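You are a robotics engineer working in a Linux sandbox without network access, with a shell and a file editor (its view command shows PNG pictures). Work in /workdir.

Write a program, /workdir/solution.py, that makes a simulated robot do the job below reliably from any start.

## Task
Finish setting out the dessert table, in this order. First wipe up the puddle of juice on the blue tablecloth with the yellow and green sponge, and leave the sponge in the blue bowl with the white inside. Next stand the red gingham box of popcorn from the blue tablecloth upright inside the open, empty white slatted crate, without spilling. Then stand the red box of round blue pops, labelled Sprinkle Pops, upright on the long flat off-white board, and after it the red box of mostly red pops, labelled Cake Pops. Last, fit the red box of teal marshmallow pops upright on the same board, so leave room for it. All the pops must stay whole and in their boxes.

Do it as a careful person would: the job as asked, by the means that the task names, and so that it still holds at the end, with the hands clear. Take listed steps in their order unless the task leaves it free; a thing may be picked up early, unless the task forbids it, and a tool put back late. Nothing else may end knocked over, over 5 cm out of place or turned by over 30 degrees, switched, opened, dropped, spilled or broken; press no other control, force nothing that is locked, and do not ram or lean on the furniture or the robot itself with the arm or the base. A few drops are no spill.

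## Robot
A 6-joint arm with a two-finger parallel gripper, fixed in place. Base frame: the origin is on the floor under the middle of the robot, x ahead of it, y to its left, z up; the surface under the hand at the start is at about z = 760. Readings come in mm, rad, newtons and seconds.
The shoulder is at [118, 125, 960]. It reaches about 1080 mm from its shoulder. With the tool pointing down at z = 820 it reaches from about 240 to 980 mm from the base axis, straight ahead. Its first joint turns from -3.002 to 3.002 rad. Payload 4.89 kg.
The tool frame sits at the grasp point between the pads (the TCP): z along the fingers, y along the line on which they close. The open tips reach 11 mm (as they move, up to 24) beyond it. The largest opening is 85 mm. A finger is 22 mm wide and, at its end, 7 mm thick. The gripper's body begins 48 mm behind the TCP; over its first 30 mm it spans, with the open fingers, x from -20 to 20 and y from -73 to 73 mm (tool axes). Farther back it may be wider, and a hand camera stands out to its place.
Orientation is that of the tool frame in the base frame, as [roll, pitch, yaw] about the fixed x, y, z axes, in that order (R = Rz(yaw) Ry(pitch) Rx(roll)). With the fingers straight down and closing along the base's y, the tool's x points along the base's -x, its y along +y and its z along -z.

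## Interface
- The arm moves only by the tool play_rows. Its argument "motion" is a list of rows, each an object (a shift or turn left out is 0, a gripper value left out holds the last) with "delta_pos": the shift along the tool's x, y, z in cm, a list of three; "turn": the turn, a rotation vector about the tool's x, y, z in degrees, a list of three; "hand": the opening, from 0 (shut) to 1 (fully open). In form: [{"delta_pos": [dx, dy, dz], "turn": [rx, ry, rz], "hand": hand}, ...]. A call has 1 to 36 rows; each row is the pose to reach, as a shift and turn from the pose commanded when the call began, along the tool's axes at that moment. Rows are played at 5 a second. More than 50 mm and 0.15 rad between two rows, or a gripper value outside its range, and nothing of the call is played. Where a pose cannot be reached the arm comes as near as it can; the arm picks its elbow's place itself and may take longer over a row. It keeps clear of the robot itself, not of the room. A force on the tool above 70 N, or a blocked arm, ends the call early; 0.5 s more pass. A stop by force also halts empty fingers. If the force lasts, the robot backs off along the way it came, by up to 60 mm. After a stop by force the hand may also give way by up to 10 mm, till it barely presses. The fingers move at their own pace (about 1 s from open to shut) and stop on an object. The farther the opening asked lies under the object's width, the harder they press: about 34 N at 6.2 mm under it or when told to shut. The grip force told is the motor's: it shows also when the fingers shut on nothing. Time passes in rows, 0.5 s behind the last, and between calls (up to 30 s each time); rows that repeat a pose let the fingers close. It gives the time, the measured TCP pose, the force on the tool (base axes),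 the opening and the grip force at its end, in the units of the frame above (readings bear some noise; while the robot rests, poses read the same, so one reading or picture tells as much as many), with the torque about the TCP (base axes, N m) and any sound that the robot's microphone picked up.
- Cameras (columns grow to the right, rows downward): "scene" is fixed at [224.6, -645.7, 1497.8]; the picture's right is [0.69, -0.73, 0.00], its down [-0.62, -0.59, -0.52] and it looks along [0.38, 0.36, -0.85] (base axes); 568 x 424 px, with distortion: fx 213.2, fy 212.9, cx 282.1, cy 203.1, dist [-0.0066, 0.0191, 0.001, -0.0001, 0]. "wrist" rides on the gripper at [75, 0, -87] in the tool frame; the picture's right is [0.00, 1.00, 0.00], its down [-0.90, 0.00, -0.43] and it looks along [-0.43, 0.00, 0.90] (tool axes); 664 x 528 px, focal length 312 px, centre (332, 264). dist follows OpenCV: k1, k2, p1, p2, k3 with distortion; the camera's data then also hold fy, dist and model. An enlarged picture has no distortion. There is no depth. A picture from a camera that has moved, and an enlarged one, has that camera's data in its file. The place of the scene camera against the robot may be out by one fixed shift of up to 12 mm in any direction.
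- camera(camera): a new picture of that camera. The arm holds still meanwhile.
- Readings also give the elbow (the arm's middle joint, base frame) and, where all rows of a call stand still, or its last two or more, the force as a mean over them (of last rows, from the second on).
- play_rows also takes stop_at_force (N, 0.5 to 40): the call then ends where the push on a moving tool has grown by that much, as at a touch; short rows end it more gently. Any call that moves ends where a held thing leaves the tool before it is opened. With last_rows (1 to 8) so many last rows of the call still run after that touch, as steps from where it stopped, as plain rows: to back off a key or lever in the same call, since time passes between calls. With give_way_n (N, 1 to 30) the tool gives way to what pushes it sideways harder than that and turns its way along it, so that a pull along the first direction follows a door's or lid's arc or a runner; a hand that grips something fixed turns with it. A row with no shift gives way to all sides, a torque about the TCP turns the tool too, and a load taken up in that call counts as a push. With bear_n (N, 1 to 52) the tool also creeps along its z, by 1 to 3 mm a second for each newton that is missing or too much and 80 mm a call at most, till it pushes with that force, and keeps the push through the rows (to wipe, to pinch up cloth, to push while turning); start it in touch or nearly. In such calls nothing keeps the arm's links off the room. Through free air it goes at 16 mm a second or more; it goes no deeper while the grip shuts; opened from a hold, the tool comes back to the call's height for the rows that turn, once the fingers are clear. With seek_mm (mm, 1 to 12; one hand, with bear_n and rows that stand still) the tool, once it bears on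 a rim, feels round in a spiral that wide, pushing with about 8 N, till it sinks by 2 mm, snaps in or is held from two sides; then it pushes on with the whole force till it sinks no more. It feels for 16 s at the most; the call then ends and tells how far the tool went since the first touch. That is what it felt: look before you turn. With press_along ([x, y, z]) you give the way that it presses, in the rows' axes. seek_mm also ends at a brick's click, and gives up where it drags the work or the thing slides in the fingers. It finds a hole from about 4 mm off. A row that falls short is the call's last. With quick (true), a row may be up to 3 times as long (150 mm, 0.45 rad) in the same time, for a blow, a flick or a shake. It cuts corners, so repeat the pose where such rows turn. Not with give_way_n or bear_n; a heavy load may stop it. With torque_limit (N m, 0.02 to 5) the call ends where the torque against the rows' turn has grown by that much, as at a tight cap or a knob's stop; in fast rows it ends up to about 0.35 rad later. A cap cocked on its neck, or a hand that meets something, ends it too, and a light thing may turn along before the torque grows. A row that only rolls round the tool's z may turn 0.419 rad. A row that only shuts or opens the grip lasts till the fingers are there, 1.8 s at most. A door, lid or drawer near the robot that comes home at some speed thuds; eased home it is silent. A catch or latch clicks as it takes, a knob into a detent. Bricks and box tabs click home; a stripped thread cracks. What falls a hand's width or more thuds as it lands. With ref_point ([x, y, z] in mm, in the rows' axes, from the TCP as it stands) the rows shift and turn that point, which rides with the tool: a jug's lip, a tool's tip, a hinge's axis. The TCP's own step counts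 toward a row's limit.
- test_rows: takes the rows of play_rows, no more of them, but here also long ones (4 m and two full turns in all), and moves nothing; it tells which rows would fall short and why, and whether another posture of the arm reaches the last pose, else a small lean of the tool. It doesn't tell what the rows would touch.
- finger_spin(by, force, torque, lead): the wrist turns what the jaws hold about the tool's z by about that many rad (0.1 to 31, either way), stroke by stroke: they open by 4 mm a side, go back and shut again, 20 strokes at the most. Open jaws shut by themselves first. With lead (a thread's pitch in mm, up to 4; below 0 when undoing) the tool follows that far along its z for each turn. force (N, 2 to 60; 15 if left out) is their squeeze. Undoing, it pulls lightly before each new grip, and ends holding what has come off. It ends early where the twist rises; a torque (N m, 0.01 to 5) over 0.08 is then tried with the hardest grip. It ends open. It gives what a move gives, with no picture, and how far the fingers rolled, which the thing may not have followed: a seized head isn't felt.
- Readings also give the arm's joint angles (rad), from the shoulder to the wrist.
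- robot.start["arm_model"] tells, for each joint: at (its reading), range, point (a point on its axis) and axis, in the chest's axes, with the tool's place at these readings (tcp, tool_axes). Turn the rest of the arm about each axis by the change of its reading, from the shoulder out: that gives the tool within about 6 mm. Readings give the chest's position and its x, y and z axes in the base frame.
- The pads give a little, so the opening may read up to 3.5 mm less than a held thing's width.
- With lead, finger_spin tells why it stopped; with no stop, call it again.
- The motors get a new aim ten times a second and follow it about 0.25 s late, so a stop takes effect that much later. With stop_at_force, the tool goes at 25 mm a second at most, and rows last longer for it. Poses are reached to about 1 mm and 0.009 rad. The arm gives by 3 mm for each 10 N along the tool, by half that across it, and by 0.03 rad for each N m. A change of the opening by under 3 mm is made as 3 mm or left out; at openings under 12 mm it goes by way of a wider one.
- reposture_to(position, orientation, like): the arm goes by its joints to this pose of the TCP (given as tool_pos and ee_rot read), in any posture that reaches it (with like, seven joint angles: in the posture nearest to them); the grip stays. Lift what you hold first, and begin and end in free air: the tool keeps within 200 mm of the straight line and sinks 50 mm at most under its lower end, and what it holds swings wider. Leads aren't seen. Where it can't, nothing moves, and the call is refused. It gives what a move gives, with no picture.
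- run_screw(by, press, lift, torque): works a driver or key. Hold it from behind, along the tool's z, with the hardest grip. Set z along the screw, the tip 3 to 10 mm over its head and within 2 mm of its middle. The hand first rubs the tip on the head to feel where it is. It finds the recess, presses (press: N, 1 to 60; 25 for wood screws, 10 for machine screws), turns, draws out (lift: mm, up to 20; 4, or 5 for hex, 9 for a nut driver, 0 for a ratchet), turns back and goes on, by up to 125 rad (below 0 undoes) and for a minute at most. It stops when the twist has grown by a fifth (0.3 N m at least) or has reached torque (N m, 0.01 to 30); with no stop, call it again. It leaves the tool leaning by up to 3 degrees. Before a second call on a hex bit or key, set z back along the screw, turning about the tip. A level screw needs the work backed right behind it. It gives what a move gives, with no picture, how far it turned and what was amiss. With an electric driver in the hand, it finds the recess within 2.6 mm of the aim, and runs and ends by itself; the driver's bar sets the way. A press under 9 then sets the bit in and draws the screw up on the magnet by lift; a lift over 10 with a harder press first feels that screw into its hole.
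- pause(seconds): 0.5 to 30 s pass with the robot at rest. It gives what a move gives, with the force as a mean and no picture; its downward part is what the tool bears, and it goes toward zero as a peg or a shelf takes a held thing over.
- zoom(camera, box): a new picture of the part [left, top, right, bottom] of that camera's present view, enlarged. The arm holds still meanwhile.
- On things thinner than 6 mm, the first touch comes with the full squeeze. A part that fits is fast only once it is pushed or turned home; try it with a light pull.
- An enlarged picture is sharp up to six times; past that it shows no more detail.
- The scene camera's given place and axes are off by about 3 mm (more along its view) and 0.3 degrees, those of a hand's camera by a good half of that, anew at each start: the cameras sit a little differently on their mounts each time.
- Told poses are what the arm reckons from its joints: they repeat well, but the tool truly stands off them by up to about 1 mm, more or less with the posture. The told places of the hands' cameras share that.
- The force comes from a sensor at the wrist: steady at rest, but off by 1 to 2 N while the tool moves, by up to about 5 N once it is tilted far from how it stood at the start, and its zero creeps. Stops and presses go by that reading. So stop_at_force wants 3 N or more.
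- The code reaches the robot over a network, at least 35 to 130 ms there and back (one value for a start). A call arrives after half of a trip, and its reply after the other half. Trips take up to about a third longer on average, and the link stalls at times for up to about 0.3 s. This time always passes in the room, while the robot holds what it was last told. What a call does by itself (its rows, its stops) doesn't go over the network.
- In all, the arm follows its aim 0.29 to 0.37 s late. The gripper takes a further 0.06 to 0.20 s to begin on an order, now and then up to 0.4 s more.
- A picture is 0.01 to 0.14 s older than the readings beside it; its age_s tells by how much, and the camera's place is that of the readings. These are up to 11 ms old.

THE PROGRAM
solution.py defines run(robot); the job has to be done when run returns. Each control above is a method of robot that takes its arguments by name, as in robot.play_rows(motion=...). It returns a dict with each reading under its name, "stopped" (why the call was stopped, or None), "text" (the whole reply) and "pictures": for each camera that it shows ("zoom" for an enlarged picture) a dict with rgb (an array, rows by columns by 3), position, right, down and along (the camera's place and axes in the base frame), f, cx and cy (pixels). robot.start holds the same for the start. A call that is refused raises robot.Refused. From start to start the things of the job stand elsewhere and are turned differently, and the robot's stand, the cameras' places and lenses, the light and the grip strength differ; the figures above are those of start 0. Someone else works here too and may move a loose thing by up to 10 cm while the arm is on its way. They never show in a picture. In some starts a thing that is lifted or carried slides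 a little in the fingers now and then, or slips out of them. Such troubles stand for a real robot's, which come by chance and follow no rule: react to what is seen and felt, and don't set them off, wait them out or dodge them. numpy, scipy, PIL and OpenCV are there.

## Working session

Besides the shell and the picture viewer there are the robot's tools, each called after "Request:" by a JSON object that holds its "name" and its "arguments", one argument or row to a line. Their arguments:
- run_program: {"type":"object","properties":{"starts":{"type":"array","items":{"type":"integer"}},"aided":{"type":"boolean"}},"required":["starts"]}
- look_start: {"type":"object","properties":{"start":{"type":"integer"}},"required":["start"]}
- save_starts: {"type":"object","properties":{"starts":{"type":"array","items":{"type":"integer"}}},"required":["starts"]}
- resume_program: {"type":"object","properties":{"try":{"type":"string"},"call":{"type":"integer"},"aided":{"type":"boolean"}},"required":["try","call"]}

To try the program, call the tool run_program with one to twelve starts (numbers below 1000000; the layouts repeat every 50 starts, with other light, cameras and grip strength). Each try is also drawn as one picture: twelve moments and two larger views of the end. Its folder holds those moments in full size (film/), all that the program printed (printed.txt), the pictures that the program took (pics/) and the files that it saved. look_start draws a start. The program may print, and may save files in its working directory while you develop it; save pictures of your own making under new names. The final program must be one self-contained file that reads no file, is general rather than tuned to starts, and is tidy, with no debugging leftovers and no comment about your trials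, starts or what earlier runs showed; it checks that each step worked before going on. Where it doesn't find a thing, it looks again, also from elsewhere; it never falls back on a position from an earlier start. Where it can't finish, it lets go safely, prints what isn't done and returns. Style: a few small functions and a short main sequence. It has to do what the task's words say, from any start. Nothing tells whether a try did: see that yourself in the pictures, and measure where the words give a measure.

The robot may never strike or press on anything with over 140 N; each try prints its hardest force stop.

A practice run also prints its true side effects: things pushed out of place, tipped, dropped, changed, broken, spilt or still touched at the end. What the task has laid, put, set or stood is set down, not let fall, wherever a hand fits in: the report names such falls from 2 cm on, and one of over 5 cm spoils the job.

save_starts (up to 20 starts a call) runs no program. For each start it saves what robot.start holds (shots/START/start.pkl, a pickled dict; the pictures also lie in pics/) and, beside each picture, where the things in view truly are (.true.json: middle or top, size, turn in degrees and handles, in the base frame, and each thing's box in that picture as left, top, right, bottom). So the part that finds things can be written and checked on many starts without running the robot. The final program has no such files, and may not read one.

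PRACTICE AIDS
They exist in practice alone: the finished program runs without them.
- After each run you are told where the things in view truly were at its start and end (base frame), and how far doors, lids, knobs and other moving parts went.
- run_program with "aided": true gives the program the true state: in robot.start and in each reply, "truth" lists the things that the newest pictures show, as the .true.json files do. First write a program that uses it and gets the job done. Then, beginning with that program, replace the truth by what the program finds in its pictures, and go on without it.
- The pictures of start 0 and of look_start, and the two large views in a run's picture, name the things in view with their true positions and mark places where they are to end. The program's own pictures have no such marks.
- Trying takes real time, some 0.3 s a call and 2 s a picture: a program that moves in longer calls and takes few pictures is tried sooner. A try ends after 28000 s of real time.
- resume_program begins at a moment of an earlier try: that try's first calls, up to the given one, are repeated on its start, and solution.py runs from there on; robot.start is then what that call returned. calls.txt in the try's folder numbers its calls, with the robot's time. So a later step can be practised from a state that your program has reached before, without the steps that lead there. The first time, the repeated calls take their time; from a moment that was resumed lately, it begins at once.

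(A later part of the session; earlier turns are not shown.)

```bash
cd /workdir && cat src/c_plan.py
```

```text
# ---------------------------------------------------------------- room to move

def balls(low, high, radius):
    """Rows of x, y, z and radius that roughly fill a block."""
    axes = [np.linspace(a + radius, b - radius,
                        int(np.ceil((b - a - 2 * radius) / max(1.3 * radius, 12))) + 1)
            if b - a > 2 * radius else [(a + b) / 2] for a, b in zip(low, high)]
    return lattice(*axes, [radius])


FINGER = np.vstack([balls((-11, 42, -26), (11, 52, 15), 5), balls((-18, 40, -48), (18, 68, -24), 12)])
HAND = np.vstack([
    FINGER, FINGER * (1, -1, 1, 1),
    balls((-20, -73, -90), (20, 73, -48), 12),       # knuckles
    balls((-30, -38, -110), (37, 38, -84), 12),      # body
    balls((-38, -38, -170), (38, 38, -80), 38),
    balls((-57, -15, -115), (-35, 15, -77), 8),      # plug
    balls((35, -8, -125), (70, 8, -100), 8),         # bracket
    balls((62, -15, -116), (98, 15, -80), 15)])      # camera
LINK_RADII = (65, 55, 45, 45, 45, 45, 45, 45, 50, 45, 45, 46, 45, 46, 42, 42)
MAST = np.array([-75, -169])
UP = np.array([0, 0, 1.0])
STANDOFF = 120
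HOVER = 20
DETOURS = ((0, 110), (0, 70, 140), (0, -45, 45, -90, 90), (0, -45, 45, -90, 90), (0, -25, 25),
           (0, 0.15, 0.3, 0.4, 0.5, 0.6, 0.7), (0, 25, 50, 90, 135, 165, 195))


class Linkage:
    """The arm's joint angles and links for a tool pose, with the elbow up."""

    def __init__(self, start):
        model = start['arm_model']
        joints, across = np.array(model['point']), np.array(model['axis'][1])
        along = np.array(model['tool_axes'][2])
        self.upper = np.linalg.norm(np.cross(joints[3] - joints[1], across))
        self.fore = np.linalg.norm(np.cross(joints[4] - joints[3], across))
        self.side = (joints[5] - joints[0]) @ across
        self.wrist = np.linalg.norm(np.cross(joints[6] - joints[5], along))
        self.hand = (model['tcp'] - joints[5]) @ along
        self.limits = np.delete(np.array(model['range']), 2, axis=0)

    def solve(self, poses):
        """Joint angles, the slack left in the joints (as a length) and points along the links."""
        x, z = poses[:, :3, 0], poses[:, :3, 2]
        flange = poses[:, :3, 3] - self.hand * z - BASE
        pan = (np.arctan2(flange[:, 1], flange[:, 0])
               - np.arcsin(np.minimum(1, self.side / np.hypot(flange[:, 0], flange[:, 1]))))
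        out = np.c_[np.cos(pan), np.sin(pan), 0 * pan]
        across = np.cross(UP, out)
        link = np.cross(z, across)
        link /= np.linalg.norm(link, axis=1, keepdims=True)
        wrist = flange - self.wrist * link - self.side * across
        reach = np.linalg.norm(wrist, axis=1)
        bend = np.arccos(np.clip((reach ** 2 - self.upper ** 2 - self.fore ** 2)
                                 / (2 * self.upper * self.fore), -1, 1))
        tilt = (np.arctan2((wrist * out).sum(1), wrist[:, 2])
                - np.arctan2(self.fore * np.sin(bend), self.upper + self.fore * np.cos(bend)))
        pitch = tilt + bend + np.arctan2(link[:, 2], (link * out).sum(1))
        swivel = np.arccos((z * across).sum(1))
        roll = np.arctan2((np.cross(x, link) * z).sum(1), -(link * x).sum(1))
        angles = np.c_[pan, tilt, bend, pitch, swivel, roll]
        spare = np.c_[angles - self.limits[:, 0], self.limits[:, 1] - angles,
                      2.75 - bend, np.sin(swivel) - 0.25].min(axis=1)
        slack = np.minimum(200 * spare, self.upper + self.fore - reach)
        elbow = self.upper * (np.sin(tilt)[:, None] * out + np.cos(tilt)[:, None] * UP)
        points = [*np.linspace(elbow, wrist, 9), wrist - 15 * across, wrist + 60 * across,
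                  wrist + self.side * across - 15 * link, flange - 50 * link,
                  flange - 15 * z, flange + 35 * z, flange + 80 * z]
        return angles, slack, np.stack(points, axis=1) + BASE


def outside(name, pose, points):
    """How far points lie outside a thing's outline as seen from above; negative within."""
    length, width, _ = KINDS[name].size
    local = abs((points - pose[:3, 3]) @ pose[:3, :2])
    if name == 'bowl':
        return np.linalg.norm(local, axis=-1) - length / 2
    beyond = local - (length / 2, width / 2)
    return np.linalg.norm(beyond.clip(0), axis=-1) + beyond.max(axis=-1).clip(max=0)


def distance(name, pose, points):
    """How far points lie from a standing thing, pops included; bowl and crate are hollow."""
    kind = KINDS[name]
    flat = outside(name, pose, points)
    above = points[..., 2] - pose[2, 3] - kind.size[2]
    if name in ('bowl', 'crate'):
        taper = -above.clip(max=0) if name == 'bowl' else 0
        flat = np.maximum(flat + 0.2 * taper, -flat - WALL - 0.45 * taper)
    apart = np.hypot(flat.clip(0), above.clip(0))
    if kind.heads:
        local = (points - pose[:3, 3]) @ pose[:3, :3]
        beyond = local - local.clip(np.min(kind.heads, axis=0), np.max(kind.heads, axis=0))
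        apart = np.minimum(apart, np.linalg.norm(beyond, axis=-1) - HEAD_RADIUS)
    return apart


def cargo(name, grip):
    """Balls that stand for a held thing, in the tool's frame."""
    length, width, height = KINDS[name].size
    filled = np.vstack([balls((-length / 2, -width / 2, 0), (length / 2, width / 2, height), 14),
                        *[(*head, HEAD_RADIUS) for head in KINDS[name].heads]])
    return np.c_[transform(np.linalg.inv(grip), filled[:, :3]), filled[:, 3]]


def first(option):
    return option[0]


def risk(clearance):
    return np.exp(-np.maximum(clearance, -60) / 12)


class World:
    """What is known of the table, and the room that it leaves the arm."""

    def __init__(self, start):
        self.linkage = Linkage(start)
        self.things, self.done, self.views = {}, set(), []
        self.puddle = np.zeros(RANGE.shape, bool)
        self.to_clutter = np.full(RANGE.shape, 1000.0)

    def resting(self, name, pose):
        """The pose at the height of whatever carries the thing there."""
        home = HOMES.get(name)
        inside = home in self.things and outside(home, self.things[home], pose[:3, 3]) < -15
        return lifted(pose, TABLE + (KINDS[home].floor if inside else 0) - pose[2, 3])

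    def find(self, name):
        """The pose of the best likeness of a thing in the views, or None."""
        best, best_score = None, KINDS[name].least
        free = RANGE < (900 if name in HOMES else 1150)
        if HOMES.get(name) in self.things:
            free |= outside(HOMES[name], self.things[HOMES[name]], GRID) < 0
        for other in set(BOXES) & set(self.things):
            free &= outside(other, self.things[other], GRID) > 22
        for guess in candidates(name, self.views, free, 14 if name in BOXES else 7):
            pose = fit(name, self.resting(name, guess), self.views)
            score = quality(name, pose, self.views) * likeness(name, pose, self.views)
            if score > best_score:
                best, best_score = pose, score
        return best

    def name_pops(self):
        """The pop boxes are alike in shape: share out their names by the pops' colours."""
        names = [name for name in POPS if name not in self.done]
        poses = [self.things.pop(name) for name in names if name in self.things]
        order = max(itertools.permutations(names, len(poses)), key=lambda order: sum(
            flavour(name, pose, self.views) for name, pose in zip(order, poses)))
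        for name, pose in zip(order, poses):
            self.things[name] = label_forward(fit(name, pose, self.views), self.views)

    def update(self, views):
        """Find all that isn't put away yet; whatever else covers the cloth is clutter."""
        self.views = views
        gone = self.moved(views)
        self.done -= {name for name, home in HOMES.items() if name in gone or home in gone}
        kept = self.done | {HOMES[name] for name in self.done if name in HOMES}
        self.things = {name: pose for name, pose in self.things.items() if name in kept}
        for name in KINDS:
            if name not in self.things and (pose := self.find(name)) is not None:
                self.things[name] = pose
        self.name_pops()
        bare, table = tablecloth(views)
        covered = table & ~bare
        for name, pose in self.things.items():
            covered &= outside(name, pose, GRID) > (4 if name in ('board', 'crate') else 10)
        self.puddle = juice(views, covered & self.isolated(covered))
        covered &= ~ndimage.binary_dilation(self.puddle, iterations=3)
        clutter = ndimage.binary_opening(covered, np.ones((5, 5)))
        self.to_clutter = ndimage.distance_transform_edt(~clutter) * CELL

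    @staticmethod
    def isolated(covered):
        """The cells of patches that are of a puddle's size and within easy reach."""
        patches, _ = ndimage.label(ndimage.binary_opening(covered, np.ones((5, 5))))
        area = np.bincount(patches.ravel())[patches] * CELL ** 2
        return (area > 2000) & (area < 22000) & (RANGE < 850)

    def moved(self, views):
        """The things through which the cloth now shows."""
        gone = []
        for name, pose in self.things.items():
            points = core(name, pose)
            seen = [1 - view.read('solid', points) for view in facing(views, points[-1], UP, 0.25)]
            if not (name == 'sponge' and name in self.done) and average(seen, prior=4) > 0.17:
                gone.append(name)
        return gone

    def missing(self):
        names = [name for name in KINDS if name not in self.things]
        return names + (['juice'] if 'juice' not in self.done and not self.puddle.any() else [])

    def room(self, poses, skip=None, grip=None):
        """The least gap at each pose; `skip` is the thing reached for, or held by `grip`."""
        angles, slack, links = self.linkage.solve(poses)
        carried = HAND if grip is None else np.vstack([HAND, cargo(skip, grip)])
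        points = np.concatenate([links, transform(poses, carried[:, :3])], axis=1)
        radii = np.broadcast_to(np.r_[LINK_RADII, carried[:, 3]], points.shape[:2])
        over = points[..., 2] - radii - TABLE
        gaps = np.linalg.norm(points[..., :2] - MAST, axis=-1) - radii
        gaps -= np.where(points[..., 2] > 1310, 45, 10)
        for part in (slice(len(LINK_RADII)), slice(len(LINK_RADII) + 2 * len(FINGER),
                                                   len(LINK_RADII) + len(HAND))):
            gaps[:, part] = np.minimum(gaps[:, part], over[:, part] + 10)
        near = over < 260
        gaps[near] = np.minimum(gaps[near], self.apart(points[near], skip) - radii[near])
        slack[1:][abs(np.diff(angles[:, 5])) > 1] = -100
        return np.minimum(gaps.min(axis=1), slack + 15)

    def apart(self, points, skip):
        """How far points lie from the nearest thing on the table."""
        cells = np.rint((points - GRID[0, 0])[:, :2] / CELL).clip(0, np.array(RANGE.shape) - 1)
        above = (points[:, 2] - TABLE - CLUTTER_HEIGHT).clip(0)
        return np.min([np.hypot(self.to_clutter[tuple(cells.astype(int).T)], above)]
                      + [distance(name, pose, points) for name, pose in self.things.items()
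                         if name not in (skip, 'board')], axis=0)

    def clearance(self, way, *load):
        return self.room(np.array(subdivide(way, 25)), *load).min()

    def swing(self, a, b):
        """A way from one pose to another that goes round the base."""
        ends = []
        for pose, angles in zip((a, b), self.linkage.solve(np.array([a, b]))[0]):
            offset, heading = pose[:3, 3] - BASE, bearing(pose[:3, 1]) - 90
            heading += 360 * round((np.degrees(angles[0] - angles[5]) - heading) / 360)
            lean = np.degrees(np.arctan2(-pose[2, 0], -pose[2, 2]))
            ends.append(np.array([np.hypot(*offset[:2]), bearing(offset), pose[2, 3], heading, lean]))
        count = int((abs(ends[1] - ends[0]) * (1, 12, 1, 4, 4)).max() / 30) + 2
        return [a] + [tool(polar(*at[:3]), *at[3:]) for at in np.linspace(*ends, count)[1:-1]] + [b]

    def judge(self, way, *load):
        """What a way costs for being tight, and whether it is free. A load costs for being
        high as well, since that is where a slip does harm."""
        way = np.array(subdivide(way, 25))
        room = self.room(way, *load)
        cost = risk(2 * room - 22).sum() / 5
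        if load:
            drops = way[1:, 2, 3] - load[1][2, 3] - TABLE
            steps = np.linalg.norm(np.diff(way[:, :3, 3], axis=0), axis=1)
            harm = np.interp(drops, (30, 70, 270), (0, 0.006, 0.01))
            cost += steps @ harm * (1 if load[0] in BOXES else 0.2)
        return cost, room.min() > min(0, room[0] - 2)

    def route(self, a, b):
        """A way for the empty hand: up, backing out first if need be, across and down."""
        ways = []
        for out, z in itertools.product((a, backed(a, 100)), (1140, 1080, 1020, 960, 0)):
            way = [a, out, *self.swing(*(lifted(end, max(0, z - end[2, 3])) for end in (out, b))), b]
            cost, free = self.judge(way)
            ways.append((not free, cost + 0.05 * len(ways), way))
        blocked, _, way = min(ways, key=lambda option: option[:2])
        return None if blocked else way

    def detour(self, a, b, back, lead, x, y, turn, share, rise):
        """A low way for a load. It backs out, bulges and turns aside on the way, rises after a
        share of it and ends with a straight lead."""
        low = max(a[2, 3], b[2, 3] + HOVER)
        out = backed(lifted(a, 10), back) if back else a
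        entry = frame(lead * np.cross(UP, b[:3, 1])) @ b
        path = self.swing(*(lifted(end, max(0, low - end[2, 3])) for end in (out, entry)))
        for k, bulge in enumerate(np.sin(np.linspace(0, np.pi, len(path)))):
            at = path[k][:3, 3]
            path[k] = frame(at + bulge * np.array([x, y, 0]), z=bulge * turn) @ frame(-at) @ path[k]
        path.append(lifted(b, low - b[2, 3]))
        k = int(share * len(path))
        return [a, out, *path[:k + 1], *[lifted(pose, rise) for pose in path[k:]], b]

    def haul(self, a, b, name, grip):
        """The cost and the poses of the best way found for a load, by varying a detour."""
        @functools.cache
        def cost(settings):
            tightness, free = self.judge(self.detour(a, b, *settings), name, grip)
            return not free, tightness

        found = []
        for rise in (0, 165):
            settings = (0, 0, 0, 0, 0, 0, rise)
            for k, values in 3 * list(enumerate(DETOURS)):
                settings = min((settings[:k] + (value,) + settings[k + 1:] for value in values), key=cost)
            found.append(settings)
        best = min(found, key=cost)
        return (np.inf, None) if cost(best)[0] else (cost(best)[1], self.detour(a, b, *best))

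    def access(self, name, pose, grip):
        """The room that the open hand has on its way to or from a thing that stands at a pose."""
        then = copy.copy(self)
        then.things = {**self.things, name: pose}
        clear = backed(pose @ grip, STANDOFF)
        return min(then.clearance([pose @ grip, clear], name),
                   then.clearance([clear, lifted(clear, 100)]))


def parking(world, hand, hold):
    """The place on the cloth straight below a load, if it can be left there; else None."""
    pose = hand @ np.linalg.inv(hold.planned)
    spot = frame((*pose[:2, 3], TABLE), z=bearing(pose[:3, 0]))
    length, width, _ = KINDS[hold.name].size
    outline = transform(spot, lattice((-length / 2, 0, length / 2), (-width / 2, 0, width / 2), [0]))
    free = (all(outside(name, other, outline).min() > 8 for name, other in world.things.items())
            and world.clearance([hand, spot @ hold.planned], hold.name, hold.planned) > 5
            and world.access(hold.name, spot, hold.planned) > 5)
    return spot if free else None


def grips(name):
    """Tool poses in a thing's own frame, each with a cost. Boxes are pinched near the rim,
    which is as deep as the pads reach, and from an end, under the pops."""
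    length, _, height = KINDS[name].size
    if name == 'sponge':
        options = [(abs(lean) / 200 + abs(x) / 150, (x, 0, 30), lean)
                   for lean in range(-40, 50, 10) for x in (0, -18, 18)]
    elif name == 'popcorn':
        options = [(0, (0, 0, height - 19), 15), (0.02, (-5, 0, height - 16), 25)]
        options += [(0.1, (22 - length / 2, 0, height - 16), lean) for lean in (25, 35, 45)]
    else:
        options = [(0, (21 - length / 2, 0, height - 15), lean) for lean in range(45, 85, 5)]
    heads = np.reshape(KINDS[name].heads, (-1, 3))
    for (cost, point, lean), end in itertools.product(options, (0, 180)):
        grip = frame(z=end) @ tool(point, 0, lean)
        hand = transform(np.array([backed(grip, d) for d in (0, 15, 30, 60)]), HAND[:, :3])
        apart = np.linalg.norm(hand[..., None, :] - heads, axis=-1) - HAND[:, 3:] - HEAD_RADIUS
        if apart.min(initial=60) > 3:
            yield cost + risk(2 * apart.min(initial=60)), grip


def spots(world, name):
    """The poses in which a thing may be left, each with a cost. The sponge may go in end first.
    Pop boxes stand across the board, side by side, and its middle is kept for the last."""
    if name == 'sponge':
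        places = lattice([0], range(0, 360, 30), (0, -20, 20))
    elif name == 'popcorn':
        places = lattice((0, -90, 90), (90, -90, 0, 180), [0])
    else:
        places = lattice([0] if name == POPS[-1] else (-118, 118), (90, -90), [0])
    home, floor = world.things[HOMES[name]], KINDS[HOMES[name]].floor
    return [(abs(tilt) / 150 + abs(x) / 200, home @ frame((x, 0, floor), y=tilt, z=yaw))
            for x, yaw, tilt in places]


def plan(world, name):
    """The grip and the spot for a thing that leave the most room from start to end."""
    takes = []
    for cost, grip in grips(name):
        room = world.access(name, world.things[name], grip)
        takes += [(cost + risk(room), grip)] if room > 0 else []
    options = {}
    for cost, grip in sorted(takes, key=first)[:10]:
        for index, (extra, spot) in enumerate(spots(world, name)):
            over = lifted(spot @ grip, KINDS[HOMES[name]].size[2] + HOVER)
            room = min(world.access(name, spot, grip), world.clearance([over, spot @ grip], name, grip))
            if room > 0:
                option = (cost + extra + risk(room), grip, spot)
                options.setdefault((index, grip[1, 1] > 0), []).append(option)
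    plans = [(cost + world.haul(world.things[name] @ grip, spot @ grip, name, grip)[0] / 4, grip, spot)
             for cost, grip, spot in sorted((min(alike, key=first) for alike in options.values()),
                                            key=first)[:4]]
    cost, grip, spot = min(plans, key=first, default=(np.inf, None, None))
    if cost == np.inf:
        raise Trouble(f'there is no room to move the {name}')
    return grip, spot


def plan_wipe(world, grip):
    """To-and-fro strokes over the puddle, turned the way that leaves the most room."""
    cells = GRID[world.puddle]
    best = (np.inf, None)
    for yaw in range(0, 360, 15):
        middle = frame(cells.mean(axis=0), z=yaw)
        local = transform(np.linalg.inv(middle), cells)
        low, high = local.min(axis=0), local.max(axis=0)
        inset = min(32, (high - low)[0] / 2)
        lanes = np.linspace(low[0] + inset, high[0] - inset, 2 + int((high - low)[0] / 130))
        way = [middle @ frame((x, y, 0)) @ grip
               for x in lanes for y in (low[1] - 8, high[1] + 8, low[1] - 8)]
        clearance = world.clearance([lifted(way[0], 60), *way, lifted(way[-1], 60)], 'sponge', grip)
        roll = world.linkage.solve(way[0][None])[0][0, 5]
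        if clearance > 0:
            best = min(best, (risk(clearance) + 0.02 * abs(roll), way), key=first)
    if best[1] is None:
        raise Trouble('there is no room to wipe')
    return best[1]
```

```bash
cd /workdir && cat src/d_act.py
```

```text
# ---------------------------------------------------------------- moving

class Arm:
    """The robot, driven by poses in the base frame."""

    def __init__(self, robot):
        self.robot, self.reading, self.hold = robot, robot.start, None

    @property
    def pose(self):
        roll, pitch, yaw = np.degrees(self.reading['ee_rot'])
        return frame(self.reading['tool_pos'], x=roll, y=pitch, z=yaw)

    def look(self):
        picture = self.robot.camera(camera='wrist')['pictures']['wrist']
        return View(picture, self.hold.corners(self.pose) if self.hold else None)

    def play(self, poses, opening=None, **options):
        """One call of rows; whether it was stopped early."""
        rows = [{'delta_pos': list(transform(np.linalg.inv(self.pose), pose[None, :3, 3])[0] / 10),
                 'turn': list(turn_between(self.pose, pose))} for pose in poses]
        if opening is not None:
            rows = [{**row, 'hand': opening / OPEN} for row in rows]
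        self.reading = self.robot.play_rows(motion=rows, **options)
        if self.hold and self.reading['gripper_force'] < 2.5:
            self.reading = {**self.robot.pause(seconds=1), 'stopped': self.reading['stopped']}
        if self.hold and self.reading['gripper_force'] < 2.5:
            name, self.hold = self.hold.name, None
            raise Trouble(f'the {name} slipped out of the fingers')
        return bool(self.reading['stopped'])

    def glide(self, way, speed, **options):
        """Go through the poses with a soft start and end; whether it was stopped early."""
        way = [self.pose, *way]
        marks = np.cumsum([0] + [gap(a, b) + 1e-3 for a, b in zip(way, way[1:])])
        calls = int(np.ceil(marks[-1] / speed / 6))
        count = int(np.ceil(marks[-1] / speed / calls * 5)) + 2
        pace = np.minimum(np.minimum(np.arange(count), np.arange(count)[::-1]) + 1, 3)
        for call in range(calls):
            along = (call + np.cumsum(pace) / pace.sum()) / calls * marks[-1]
            places = np.interp(along, marks, np.arange(len(way))).clip(max=len(way) - 1 - 1e-9)
            if self.play([blend(way[int(k)], way[int(k) + 1], k % 1) for k in places], **options):
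                return True
        return False

    def move(self, *way, speed=220, **options):
        stopped = self.glide(way, speed, **options)
        if stopped or gap(self.pose, way[-1]) > 20:
            raise Trouble(f"the arm did not get through ({self.reading['stopped'] or 'fell short'})")

    def feel(self, pose, speed):
        """Go towards a pose until something is touched; whether it was."""
        return self.glide([pose], speed, stop_at_force=4.5)

    def squeeze(self, opening, force):
        """Close step by step until the grip is firm enough, and no firmer."""
        for step in range(5):
            self.play([self.pose], opening - 3.05 * step)
            if self.reading['gripper_force'] >= force:
                break
        return self.reading['gripper_force'] > force / 2

    def release(self):
        self.hold = None
        self.play([self.pose], OPEN)


def way_to(arm, world, pose):
    way = world.route(arm.pose, pose)
    if way is None:
        raise Trouble('there is no free way for the arm')
    return way[1:]


def withdraw(arm, world, name):
    """Draw the open fingers straight back from a thing."""
    for reach in range(STANDOFF, 20, -20):
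        if world.clearance([backed(arm.pose, 10), backed(arm.pose, reach)], name) > 0:
            return arm.move(backed(arm.pose, reach), speed=80)


def look_over(arm, world, attempt):
    """Pictures of the table from a near and a far arc; each attempt uses other places."""
    arm.move(*way_to(arm, world, tool(polar(400, 0, 1220), 0, -25)))
    views = [arm.look()]
    table = tablecloth(views)[1]
    ahead = bearing(GRID[table & (RANGE < RANGE[table].min() + 60)].mean(axis=0) - BASE)
    ahead += (0, 9, -5)[attempt % 3]
    inset = (0, 50, 25)[attempt % 3]
    poses = [tool(polar(450 + inset, ahead + turn, 1220), ahead + turn, -5)
             for turn in (-35, -5, 25, 55)]
    poses += [tool(polar(790 - inset, ahead + turn, 1200), ahead + turn + 190, -28)
              for turn in (32, 12, -8, -28)]
    for pose in poses:
        if way := world.route(arm.pose, pose):
            arm.glide(way[1:], 220)
            views.append(arm.look())
    return views


def survey(arm, world, attempt):
    world.update(look_over(arm, world, attempt))
    if world.missing():
        raise Trouble(f"not found: {', '.join(world.missing())}")


def check_table(arm, world):
    """A new picture, in which all must still stand where it was."""
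    view = arm.look()
    moved = [name for name in world.moved([view]) if not (arm.hold and name == arm.hold.name)]
    if moved:
        raise Trouble(f'the {moved[0]} is no longer where it was')
    return view


def sight(arm, world, name, close_views):
    """Look at a thing from where the hand is, and bring its pose up to date."""
    close_views.append(check_table(arm, world))
    known = world.things[name]
    close = fit(name, known, close_views)
    pose = fit(name, known, close_views + world.views, (6, 3, 3, 2))
    if quality(name, pose, close_views, 6) < 0.85 * quality(name, close, close_views, 6):
        pose = close
    if quality(name, pose, close_views) < 0.25 or gap(pose, known) > 70 or shift(pose, known) > 20:
        raise Trouble(f'the {name} is no longer where it was')
    world.things[name] = pose


# ---------------------------------------------------------------- the job

def pick(arm, world, name, grip):
    """Close in on a thing, looking again on the way, and grip it."""
    take = world.things[name] @ grip
    stops = [d for d in (230, 120) if d == 120 or world.clearance([backed(take, d), take], name) > 15]
    *across, entry = way_to(arm, world, backed(take, stops[0]))
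    arm.move(*across)
    check_table(arm, world)
    arm.move(entry)
    close_views = []
    for stop in stops[1:] + [55]:
        sight(arm, world, name, close_views)
        arm.move(backed(world.things[name] @ grip, stop), speed=120)
    sight(arm, world, name, close_views)
    arm.move(world.things[name] @ grip, speed=25, stop_at_force=7)
    firm = arm.squeeze(43, 7) if name == 'sponge' else arm.squeeze(KINDS[name].size[1] - 1, 18)
    if not firm:
        raise Trouble(f'the fingers missed the {name}')
    view = arm.look()
    arm.hold = Hold(name, world.things.pop(name), arm.pose, view)


def carry(arm, world, spot):
    """Take the load to just over a spot, checking the hold after each leg. Near the table a box
    goes slowly, so that the hand would not run into it after a slip."""
    hold = arm.hold
    way = world.haul(arm.pose, spot @ hold.planned, hold.name, hold.planned)[1]
    if way is None:
        raise Trouble(f'there is no free way for the {hold.name}')
    ceiling = TABLE + hold.planned[2, 3] + 2 * HOVER if hold.name in BOXES else 0
    for low, stretch in itertools.groupby(subdivide(way[:-1], 30)[1:], lambda at: at[2, 3] < ceiling):
        stretch = list(stretch)
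        for leg in np.array_split(stretch, len(stretch) // (6 if low else 12) + 1):
            sag = max(0, landing(spot, hold)[0][2, 3] - way[-1][2, 3])
            pace = {'speed': 45, 'stop_at_force': 7} if low else {'speed': 120}
            arm.move(*[lifted(pose, sag) for pose in leg], **pace)
            held_well = hold.follow(check_table(arm, world), arm.pose) and not hold.slid()
            if not held_well and parking(world, arm.pose, hold) is not None:
                raise Trouble(f'the {hold.name} slid in the fingers')


def wipe(arm, world):
    """Rub the held sponge over the puddle until no juice shows."""
    grip = arm.hold.grip
    around = ndimage.binary_dilation(world.puddle, iterations=10)
    for _ in range(4):
        way = plan_wipe(world, grip)
        carry(arm, world, way[0] @ np.linalg.inv(grip))
        if not arm.feel(lifted(way[0], -12), 12):
            raise Trouble('the sponge did not meet the table')
        for stroke in np.reshape(way, (-1, 3, 4, 4)):
            rise = arm.pose[2, 3] - stroke[0][2, 3]
            arm.glide([lifted(pose, rise) for pose in stroke], 70, bear_n=6,
                      press_along=list(-arm.pose[2, :3]))
        middle = frame(GRID[around].mean(axis=0), z=bearing(way[0][:3, 1]) - 90)
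        carry(arm, world, middle @ tool((60, 0, 240), 0) @ np.linalg.inv(grip))
        world.puddle = juice([check_table(arm, world)], around)
        if world.puddle.sum() * CELL ** 2 < 100:
            world.done.add('juice')
            return
    raise Trouble('some juice is left')


def landing(spot, hold):
    """Tool poses from the touch of a box's lowest edge until it stands flat on the spot.
    A box that has pivoted in the pads is rolled back upright on that edge."""
    attitude = spot[:3, :3] @ hold.planned[:3, :3]
    turn = hold.planned[:3, :3] @ hold.grip[:3, :3].T
    tilt = np.degrees(np.arctan2(turn[0, 2], turn[2, 2]))
    edge = np.array([np.sign(tilt) * KINDS[hold.name].size[0] / 2, 0, 0])
    way = []
    for angle in np.linspace(tilt, 0, 6):
        pose = spot @ frame(edge, y=angle) @ frame(-edge) @ hold.grip
        pose[:3, :3] = attitude
        way.append(pose)
    return way


def set_down(arm, world, spot):
    """Lower the load on a spot until it is borne, and let go."""
    hold = arm.hold
    for _ in range(4):
        way, grip = landing(spot, hold), hold.grip
        arm.move(lifted(way[0], max(8, arm.pose[2, 3] - way[0][2, 3])), speed=60)
        touched = arm.feel(lifted(way[0], 8), 25) or arm.feel(lifted(way[0], -14), 10)
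        early = arm.pose[2, 3] - way[0][2, 3]
        hold.follow(arm.look(), arm.pose)
        if gap(hold.grip, grip) < 22 and early < 35 and (touched or hold.name == 'sponge'):
            break
    else:
        raise Trouble(f'the {hold.name} would not go down on its spot')
    if gap(way[0], way[-1]) > 6:
        arm.glide([lifted(pose, early - 1) for pose in way[1:]], 15, stop_at_force=15)
    arm.release()
    world.things[hold.name] = spot
    withdraw(arm, world, hold.name)


def confirm(world, name, view):
    """See that a thing stands upright and well within its home."""
    pose, home = world.things[name], HOMES[name]
    if name == 'popcorn':
        there = gingham_end(pose, view) > 0.35
    else:
        pose = fit(name, pose, [view])
        there = quality(name, pose, [view]) > 0.35
    if not there or outside(home, world.things[home], pose[:3, 3]) > -45:
        raise Trouble(f'the {name} is not seen standing on its spot')
    world.things[name] = pose
    world.done.add(name)


def put_away(arm, world, name):
    grip, spot = plan(world, name)
    pick(arm, world, name, grip)
    if name == 'sponge' and 'juice' not in world.done:
        wipe(arm, world)
    carry(arm, world, spot)
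    set_down(arm, world, spot)
    confirm(world, name, check_table(arm, world))


def stand_back(arm, world):
    """Raise the hand high over the board and the crate, and see that all is still in place."""
    ahead = bearing((world.things['board'] + world.things['crate'])[:3, 3] / 2 - BASE)
    arm.move(*way_to(arm, world, tool(polar(780, ahead, 1200), ahead + 190, -28)))
    check_table(arm, world)


def let_go(arm, world, name):
    """Set down what is held, below the hand or where it came from, and draw the hand clear."""
    for _ in range(3):
        try:
            if not arm.hold:
                arm.release()
                return withdraw(arm, world, name)
            spot = parking(world, arm.pose, arm.hold)
            if spot is None:
                carry(arm, world, spot := arm.hold.origin)
            return set_down(arm, world, spot)
        except (Trouble, arm.robot.Refused) as trouble:
            print(f'While letting go: {trouble}.')


def run(robot):
    arm, world = Arm(robot), World(robot.start)
    for attempt in range(15):
        name = None
        try:
            survey(arm, world, attempt)
            for name in HOMES:
                if name not in world.done:
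                    put_away(arm, world, name)
            name = None
            stand_back(arm, world)
            print('The dessert table is set out.')
            return
        except (Trouble, robot.Refused) as trouble:
            print(f'Looking again: {trouble}.')
            if name:
                let_go(arm, world, name)
    print('Not done:', ', '.join(name for name in ('juice', *HOMES) if name not in world.done))
```

```bash
cd /workdir && cat src/a_head.py && cat dbg.py && cat build.sh dev.sh ed.py
```

```text
"""Set out the dessert table: wipe up the juice, then put away the popcorn and the pops.

Everything is found with the wrist camera, by fitting the things' known shapes to its
pictures. Lengths are in mm and angles in degrees. A pose is a 4 x 4 matrix in the base
frame; a thing's origin is the middle of its underside, with x along its length.
"""
import copy
import functools
import itertools
from collections import namedtuple

import cv2
import numpy as np
from scipy import ndimage

TABLE = 760.0
BASE = np.array([60.0, 0.0, 960.0])
OPEN = 85.0

# shade: the colour mask in which a thing's edges show; least: the match that it takes to
# count as found; floor: the height at which it carries another thing; heads: the middles of
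# its pops, with the label facing +y.
Kind = namedtuple('Kind', 'size shade least floor heads', defaults=(0, ()))
KINDS = {
    'bowl': Kind((248, 248, 100), 'solid', 0.47, floor=8),
    'crate': Kind((395, 154, 133), 'bright', 0.33, floor=6),
    'board': Kind((370, 116, 9), 'solid', 0.2, floor=9),
    'sponge': Kind((90, 60, 32), 'green', 0.35),
    'marshmallow pops': Kind((110, 68, 112), 'red', 0.24, heads=(
        (-67, 20, 155), (-32, 19, 145), (-2, 20, 157), (32, 20, 156), (67, 19, 145),
        (-52, -23, 158), (-19, -24, 163), (17, -22, 158), (50, -21, 151))),
    'cake pops': Kind((110, 68, 112), 'red', 0.24, heads=(
        (6, 20, 133), (69, 20, 149), (-42, -22, 152), (6, -21, 151), (54, -21, 151))),
    'sprinkle pops': Kind((105, 68, 112), 'red', 0.24, heads=(
        (-34, 23, 153), (11, 21, 142), (-19, -29, 172), (23, -28, 173), (66, -28, 178))),
    'popcorn': Kind((106, 61, 163), 'popcorn', 0.09),
}
POPS = ('sprinkle pops', 'cake pops', 'marshmallow pops')
BOXES = ('popcorn',) + POPS
HOMES = {'sponge': 'bowl', 'popcorn': 'crate', **dict.fromkeys(POPS, 'board')}
HEAD_RADIUS = 18
STRIPE = (39, 75)
WALL = 10
CLUTTER_HEIGHT = 80

CELL = 4.0
GRID = np.stack(np.meshgrid(np.arange(-300, 1300, CELL), np.arange(-1200, 1200, CELL), [TABLE],
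                            indexing='ij'), -1)[:, :, 0]
RANGE = np.linalg.norm((GRID - BASE)[..., :2], axis=-1)


class Trouble(Exception):
    """A step did not go as planned."""


# ---------------------------------------------------------------- geometry

def rotation(vector):
    return cv2.Rodrigues(np.radians(vector))[0]


def frame(position=(0, 0, 0), **turns):
    """A pose at `position`, turned about the named fixed axes in the order given."""
    pose = np.eye(4)
    for axis, angle in turns.items():
        pose[:3, :3] = rotation([float(angle) * (axis == name) for name in 'xyz']) @ pose[:3, :3]
    pose[:3, 3] = position
    return pose


def tool(position, heading, lean=0.0):
    """A tool pose with the fingers down, leaning towards `heading`; the camera trails."""
    return frame(position, y=180 - lean, z=heading)


def polar(radius, azimuth, z):
    angle = np.radians(azimuth)
    return np.array([BASE[0] + radius * np.cos(angle), BASE[1] + radius * np.sin(angle), z])


def bearing(vector):
    return np.degrees(np.arctan2(vector[1], vector[0]))


def lifted(pose, rise):
    return frame((0, 0, rise)) @ pose


def backed(pose, distance):
    return pose @ frame((0, 0, -distance))


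def transform(poses, points):
    """Points of shape (m, 3) as placed by one pose or by a stack of them."""
    return np.asarray(points) @ np.swapaxes(poses[..., :3, :3], -1, -2) + poses[..., None, :3, 3]


def turn_between(a, b):
    return np.degrees(cv2.Rodrigues(a[:3, :3].T @ b[:3, :3])[0].ravel())


def shift(a, b):
    return np.linalg.norm(a[:3, 3] - b[:3, 3])


def gap(a, b):
    """How far two poses lie apart, a degree counting as 6 mm."""
    return max(shift(a, b), 6 * np.linalg.norm(turn_between(a, b)))


def blend(a, b, share):
    pose = frame(a[:3, 3] + share * (b[:3, 3] - a[:3, 3]))
    pose[:3, :3] = a[:3, :3] @ rotation(share * turn_between(a, b))
    return pose


def subdivide(way, step):
    poses = [way[0]]
    for a, b in zip(way, way[1:]):
        count = int(np.ceil(gap(a, b) / step - 1e-6))
        poses += [b if k == count else blend(a, b, k / count) for k in range(1, count + 1)]
    return poses


def lattice(*axes):
    return np.array(list(itertools.product(*axes)), float)


def offsets(shifts, angles, axis):
    """A stack of poses: every shift with every turn about one axis."""
    turns = np.array([frame(**{axis: angle}) for angle in angles])
    poses = np.tile(turns, (len(shifts), 1, 1))
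    poses[:, :3, 3] = np.repeat(shifts, len(turns), axis=0)
    return poses




# ---- development logging
import pickle as _pk, traceback as _tb, time as _t
_F=open('log.txt','w')
def _log(*a): print(*a,file=_F,flush=True)
def _p(p): return '(%.0f %.0f %.0f %.1f)'%(*p[:3,3],bearing(p[:3,0]))
_n=[0]
_look=Arm.look
def look(self):
    r=self.robot.camera(camera='wrist'); _n[0]+=1
    _pk.dump(dict(pic=r['pictures']['wrist'],pose=self.pose,tag='',hold=self.hold and (self.hold.name,self.hold.grip),truth=r.get('truth')),open('d%03d.pkl'%_n[0],'wb'))
    _log('  look',_n[0])
    return View(r['pictures']['wrist'],self.hold.corners(self.pose) if self.hold else None)
Arm.look=look
_play=Arm.play
def play(self,poses,opening=None,**o):
    try: return _play(self,poses,opening,**o)
    finally:
        r=self.reading
        if opening is not None or o or r['stopped']: _log('   play',len(poses),opening,{k:v for k,v in o.items() if k!='press_along'},np.round(r['tool_pos'],1),'F',np.round(r['ft_force'],1),'w',r['gripper_width'],r['gripper_force'],(r['stopped'] or '')[:70])
Arm.play=play
def _wrap(owner,name,show):
    f=owner[name] if isinstance(owner,dict) else getattr(owner,name)
    def g(*a,**k):
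        try: r=f(*a,**k)
        except Trouble as e: _log('TROUBLE in',name,e); raise
        _log(name,show(r,*a)); return r
    if isinstance(owner,dict): owner[name]=g
    else: setattr(owner,name,g)
_G=globals()
def _upd(r,w,v):
    _pk.dump((w.things,w.puddle,w.to_clutter),open('w%03d.pkl'%_n[0],'wb'))
    return ' '.join(n[:4]+_p(p)+'%.2f'%(quality(n,p,v)*likeness(n,p,v)) for n,p in w.things.items())+' puddle %d'%(w.puddle.sum()*16)
_wrap(World,'update',_upd)
_wrap(_G,'plan',lambda r,w,n:'%s lean %.0f x %.0f spot %s access %.0f %.0f'%(n,np.degrees(np.arctan2(-r[0][2,0],-r[0][2,2])),r[0][0,3],_p(r[1]),w.access(n,w.things[n],r[0]),w.access(n,r[1],r[0])))
_wrap(_G,'sight',lambda r,a,w,n,c:n+_p(w.things[n])+' q %.2f'%quality(n,w.things[n],c))
_wrap(_G,'confirm',lambda r,w,n,v:n+_p(w.things[n])+' %.2f'%(gingham_end(w.things[n],v) if n=='popcorn' else quality(n,w.things[n],[v])))
def _fol(r,h,v,hand):
    d=h.planned@np.linalg.inv(h.grip)
    m=(h.planned-h.grip)[:3,3]
    return '%d x%.1f z%.1f tilt %.1f like %.2f'%(r,m[0],m[2],np.degrees(np.arctan2(d[0,2],d[2,2])),h.likeness(v,(hand@np.linalg.inv(h.grip))[None])[0])
_wrap(Hold,'follow',_fol)
def _mv(r,w,views):
    return ' '.join('%s %.2f/%d'%(n[:3],average(s,prior=4),np.isfinite(s).sum()) for n,p in w.things.items() for s in [[1-v.read('solid',core(n,p)) for v in facing(views,core(n,p)[-1],UP,0.25)]] if average(s,prior=4)>0.04)
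_wrap(World,'moved',_mv)
_wrap(_G,'juice',lambda r,*a:r.sum()*16)
for _k in ('set_down','pick','withdraw','wipe','carry'): _wrap(_G,_k,lambda r,a,*b:'done t=%.0f'%a.reading['time'])
cat /workdir/src/[a-z]_*.py > /workdir/main.py
sh /workdir/build.sh; cat /workdir/main.py /workdir/dbg.py > /workdir/solution.py
def sub(path,old,new):
    s=open(path).read(); assert old in s,(path,old); open(path,'w').write(s.replace(old,new))
A,B,C,D=['src/'+f for f in ('a_head.py','b_see.py','c_plan.py','d_act.py')]
```

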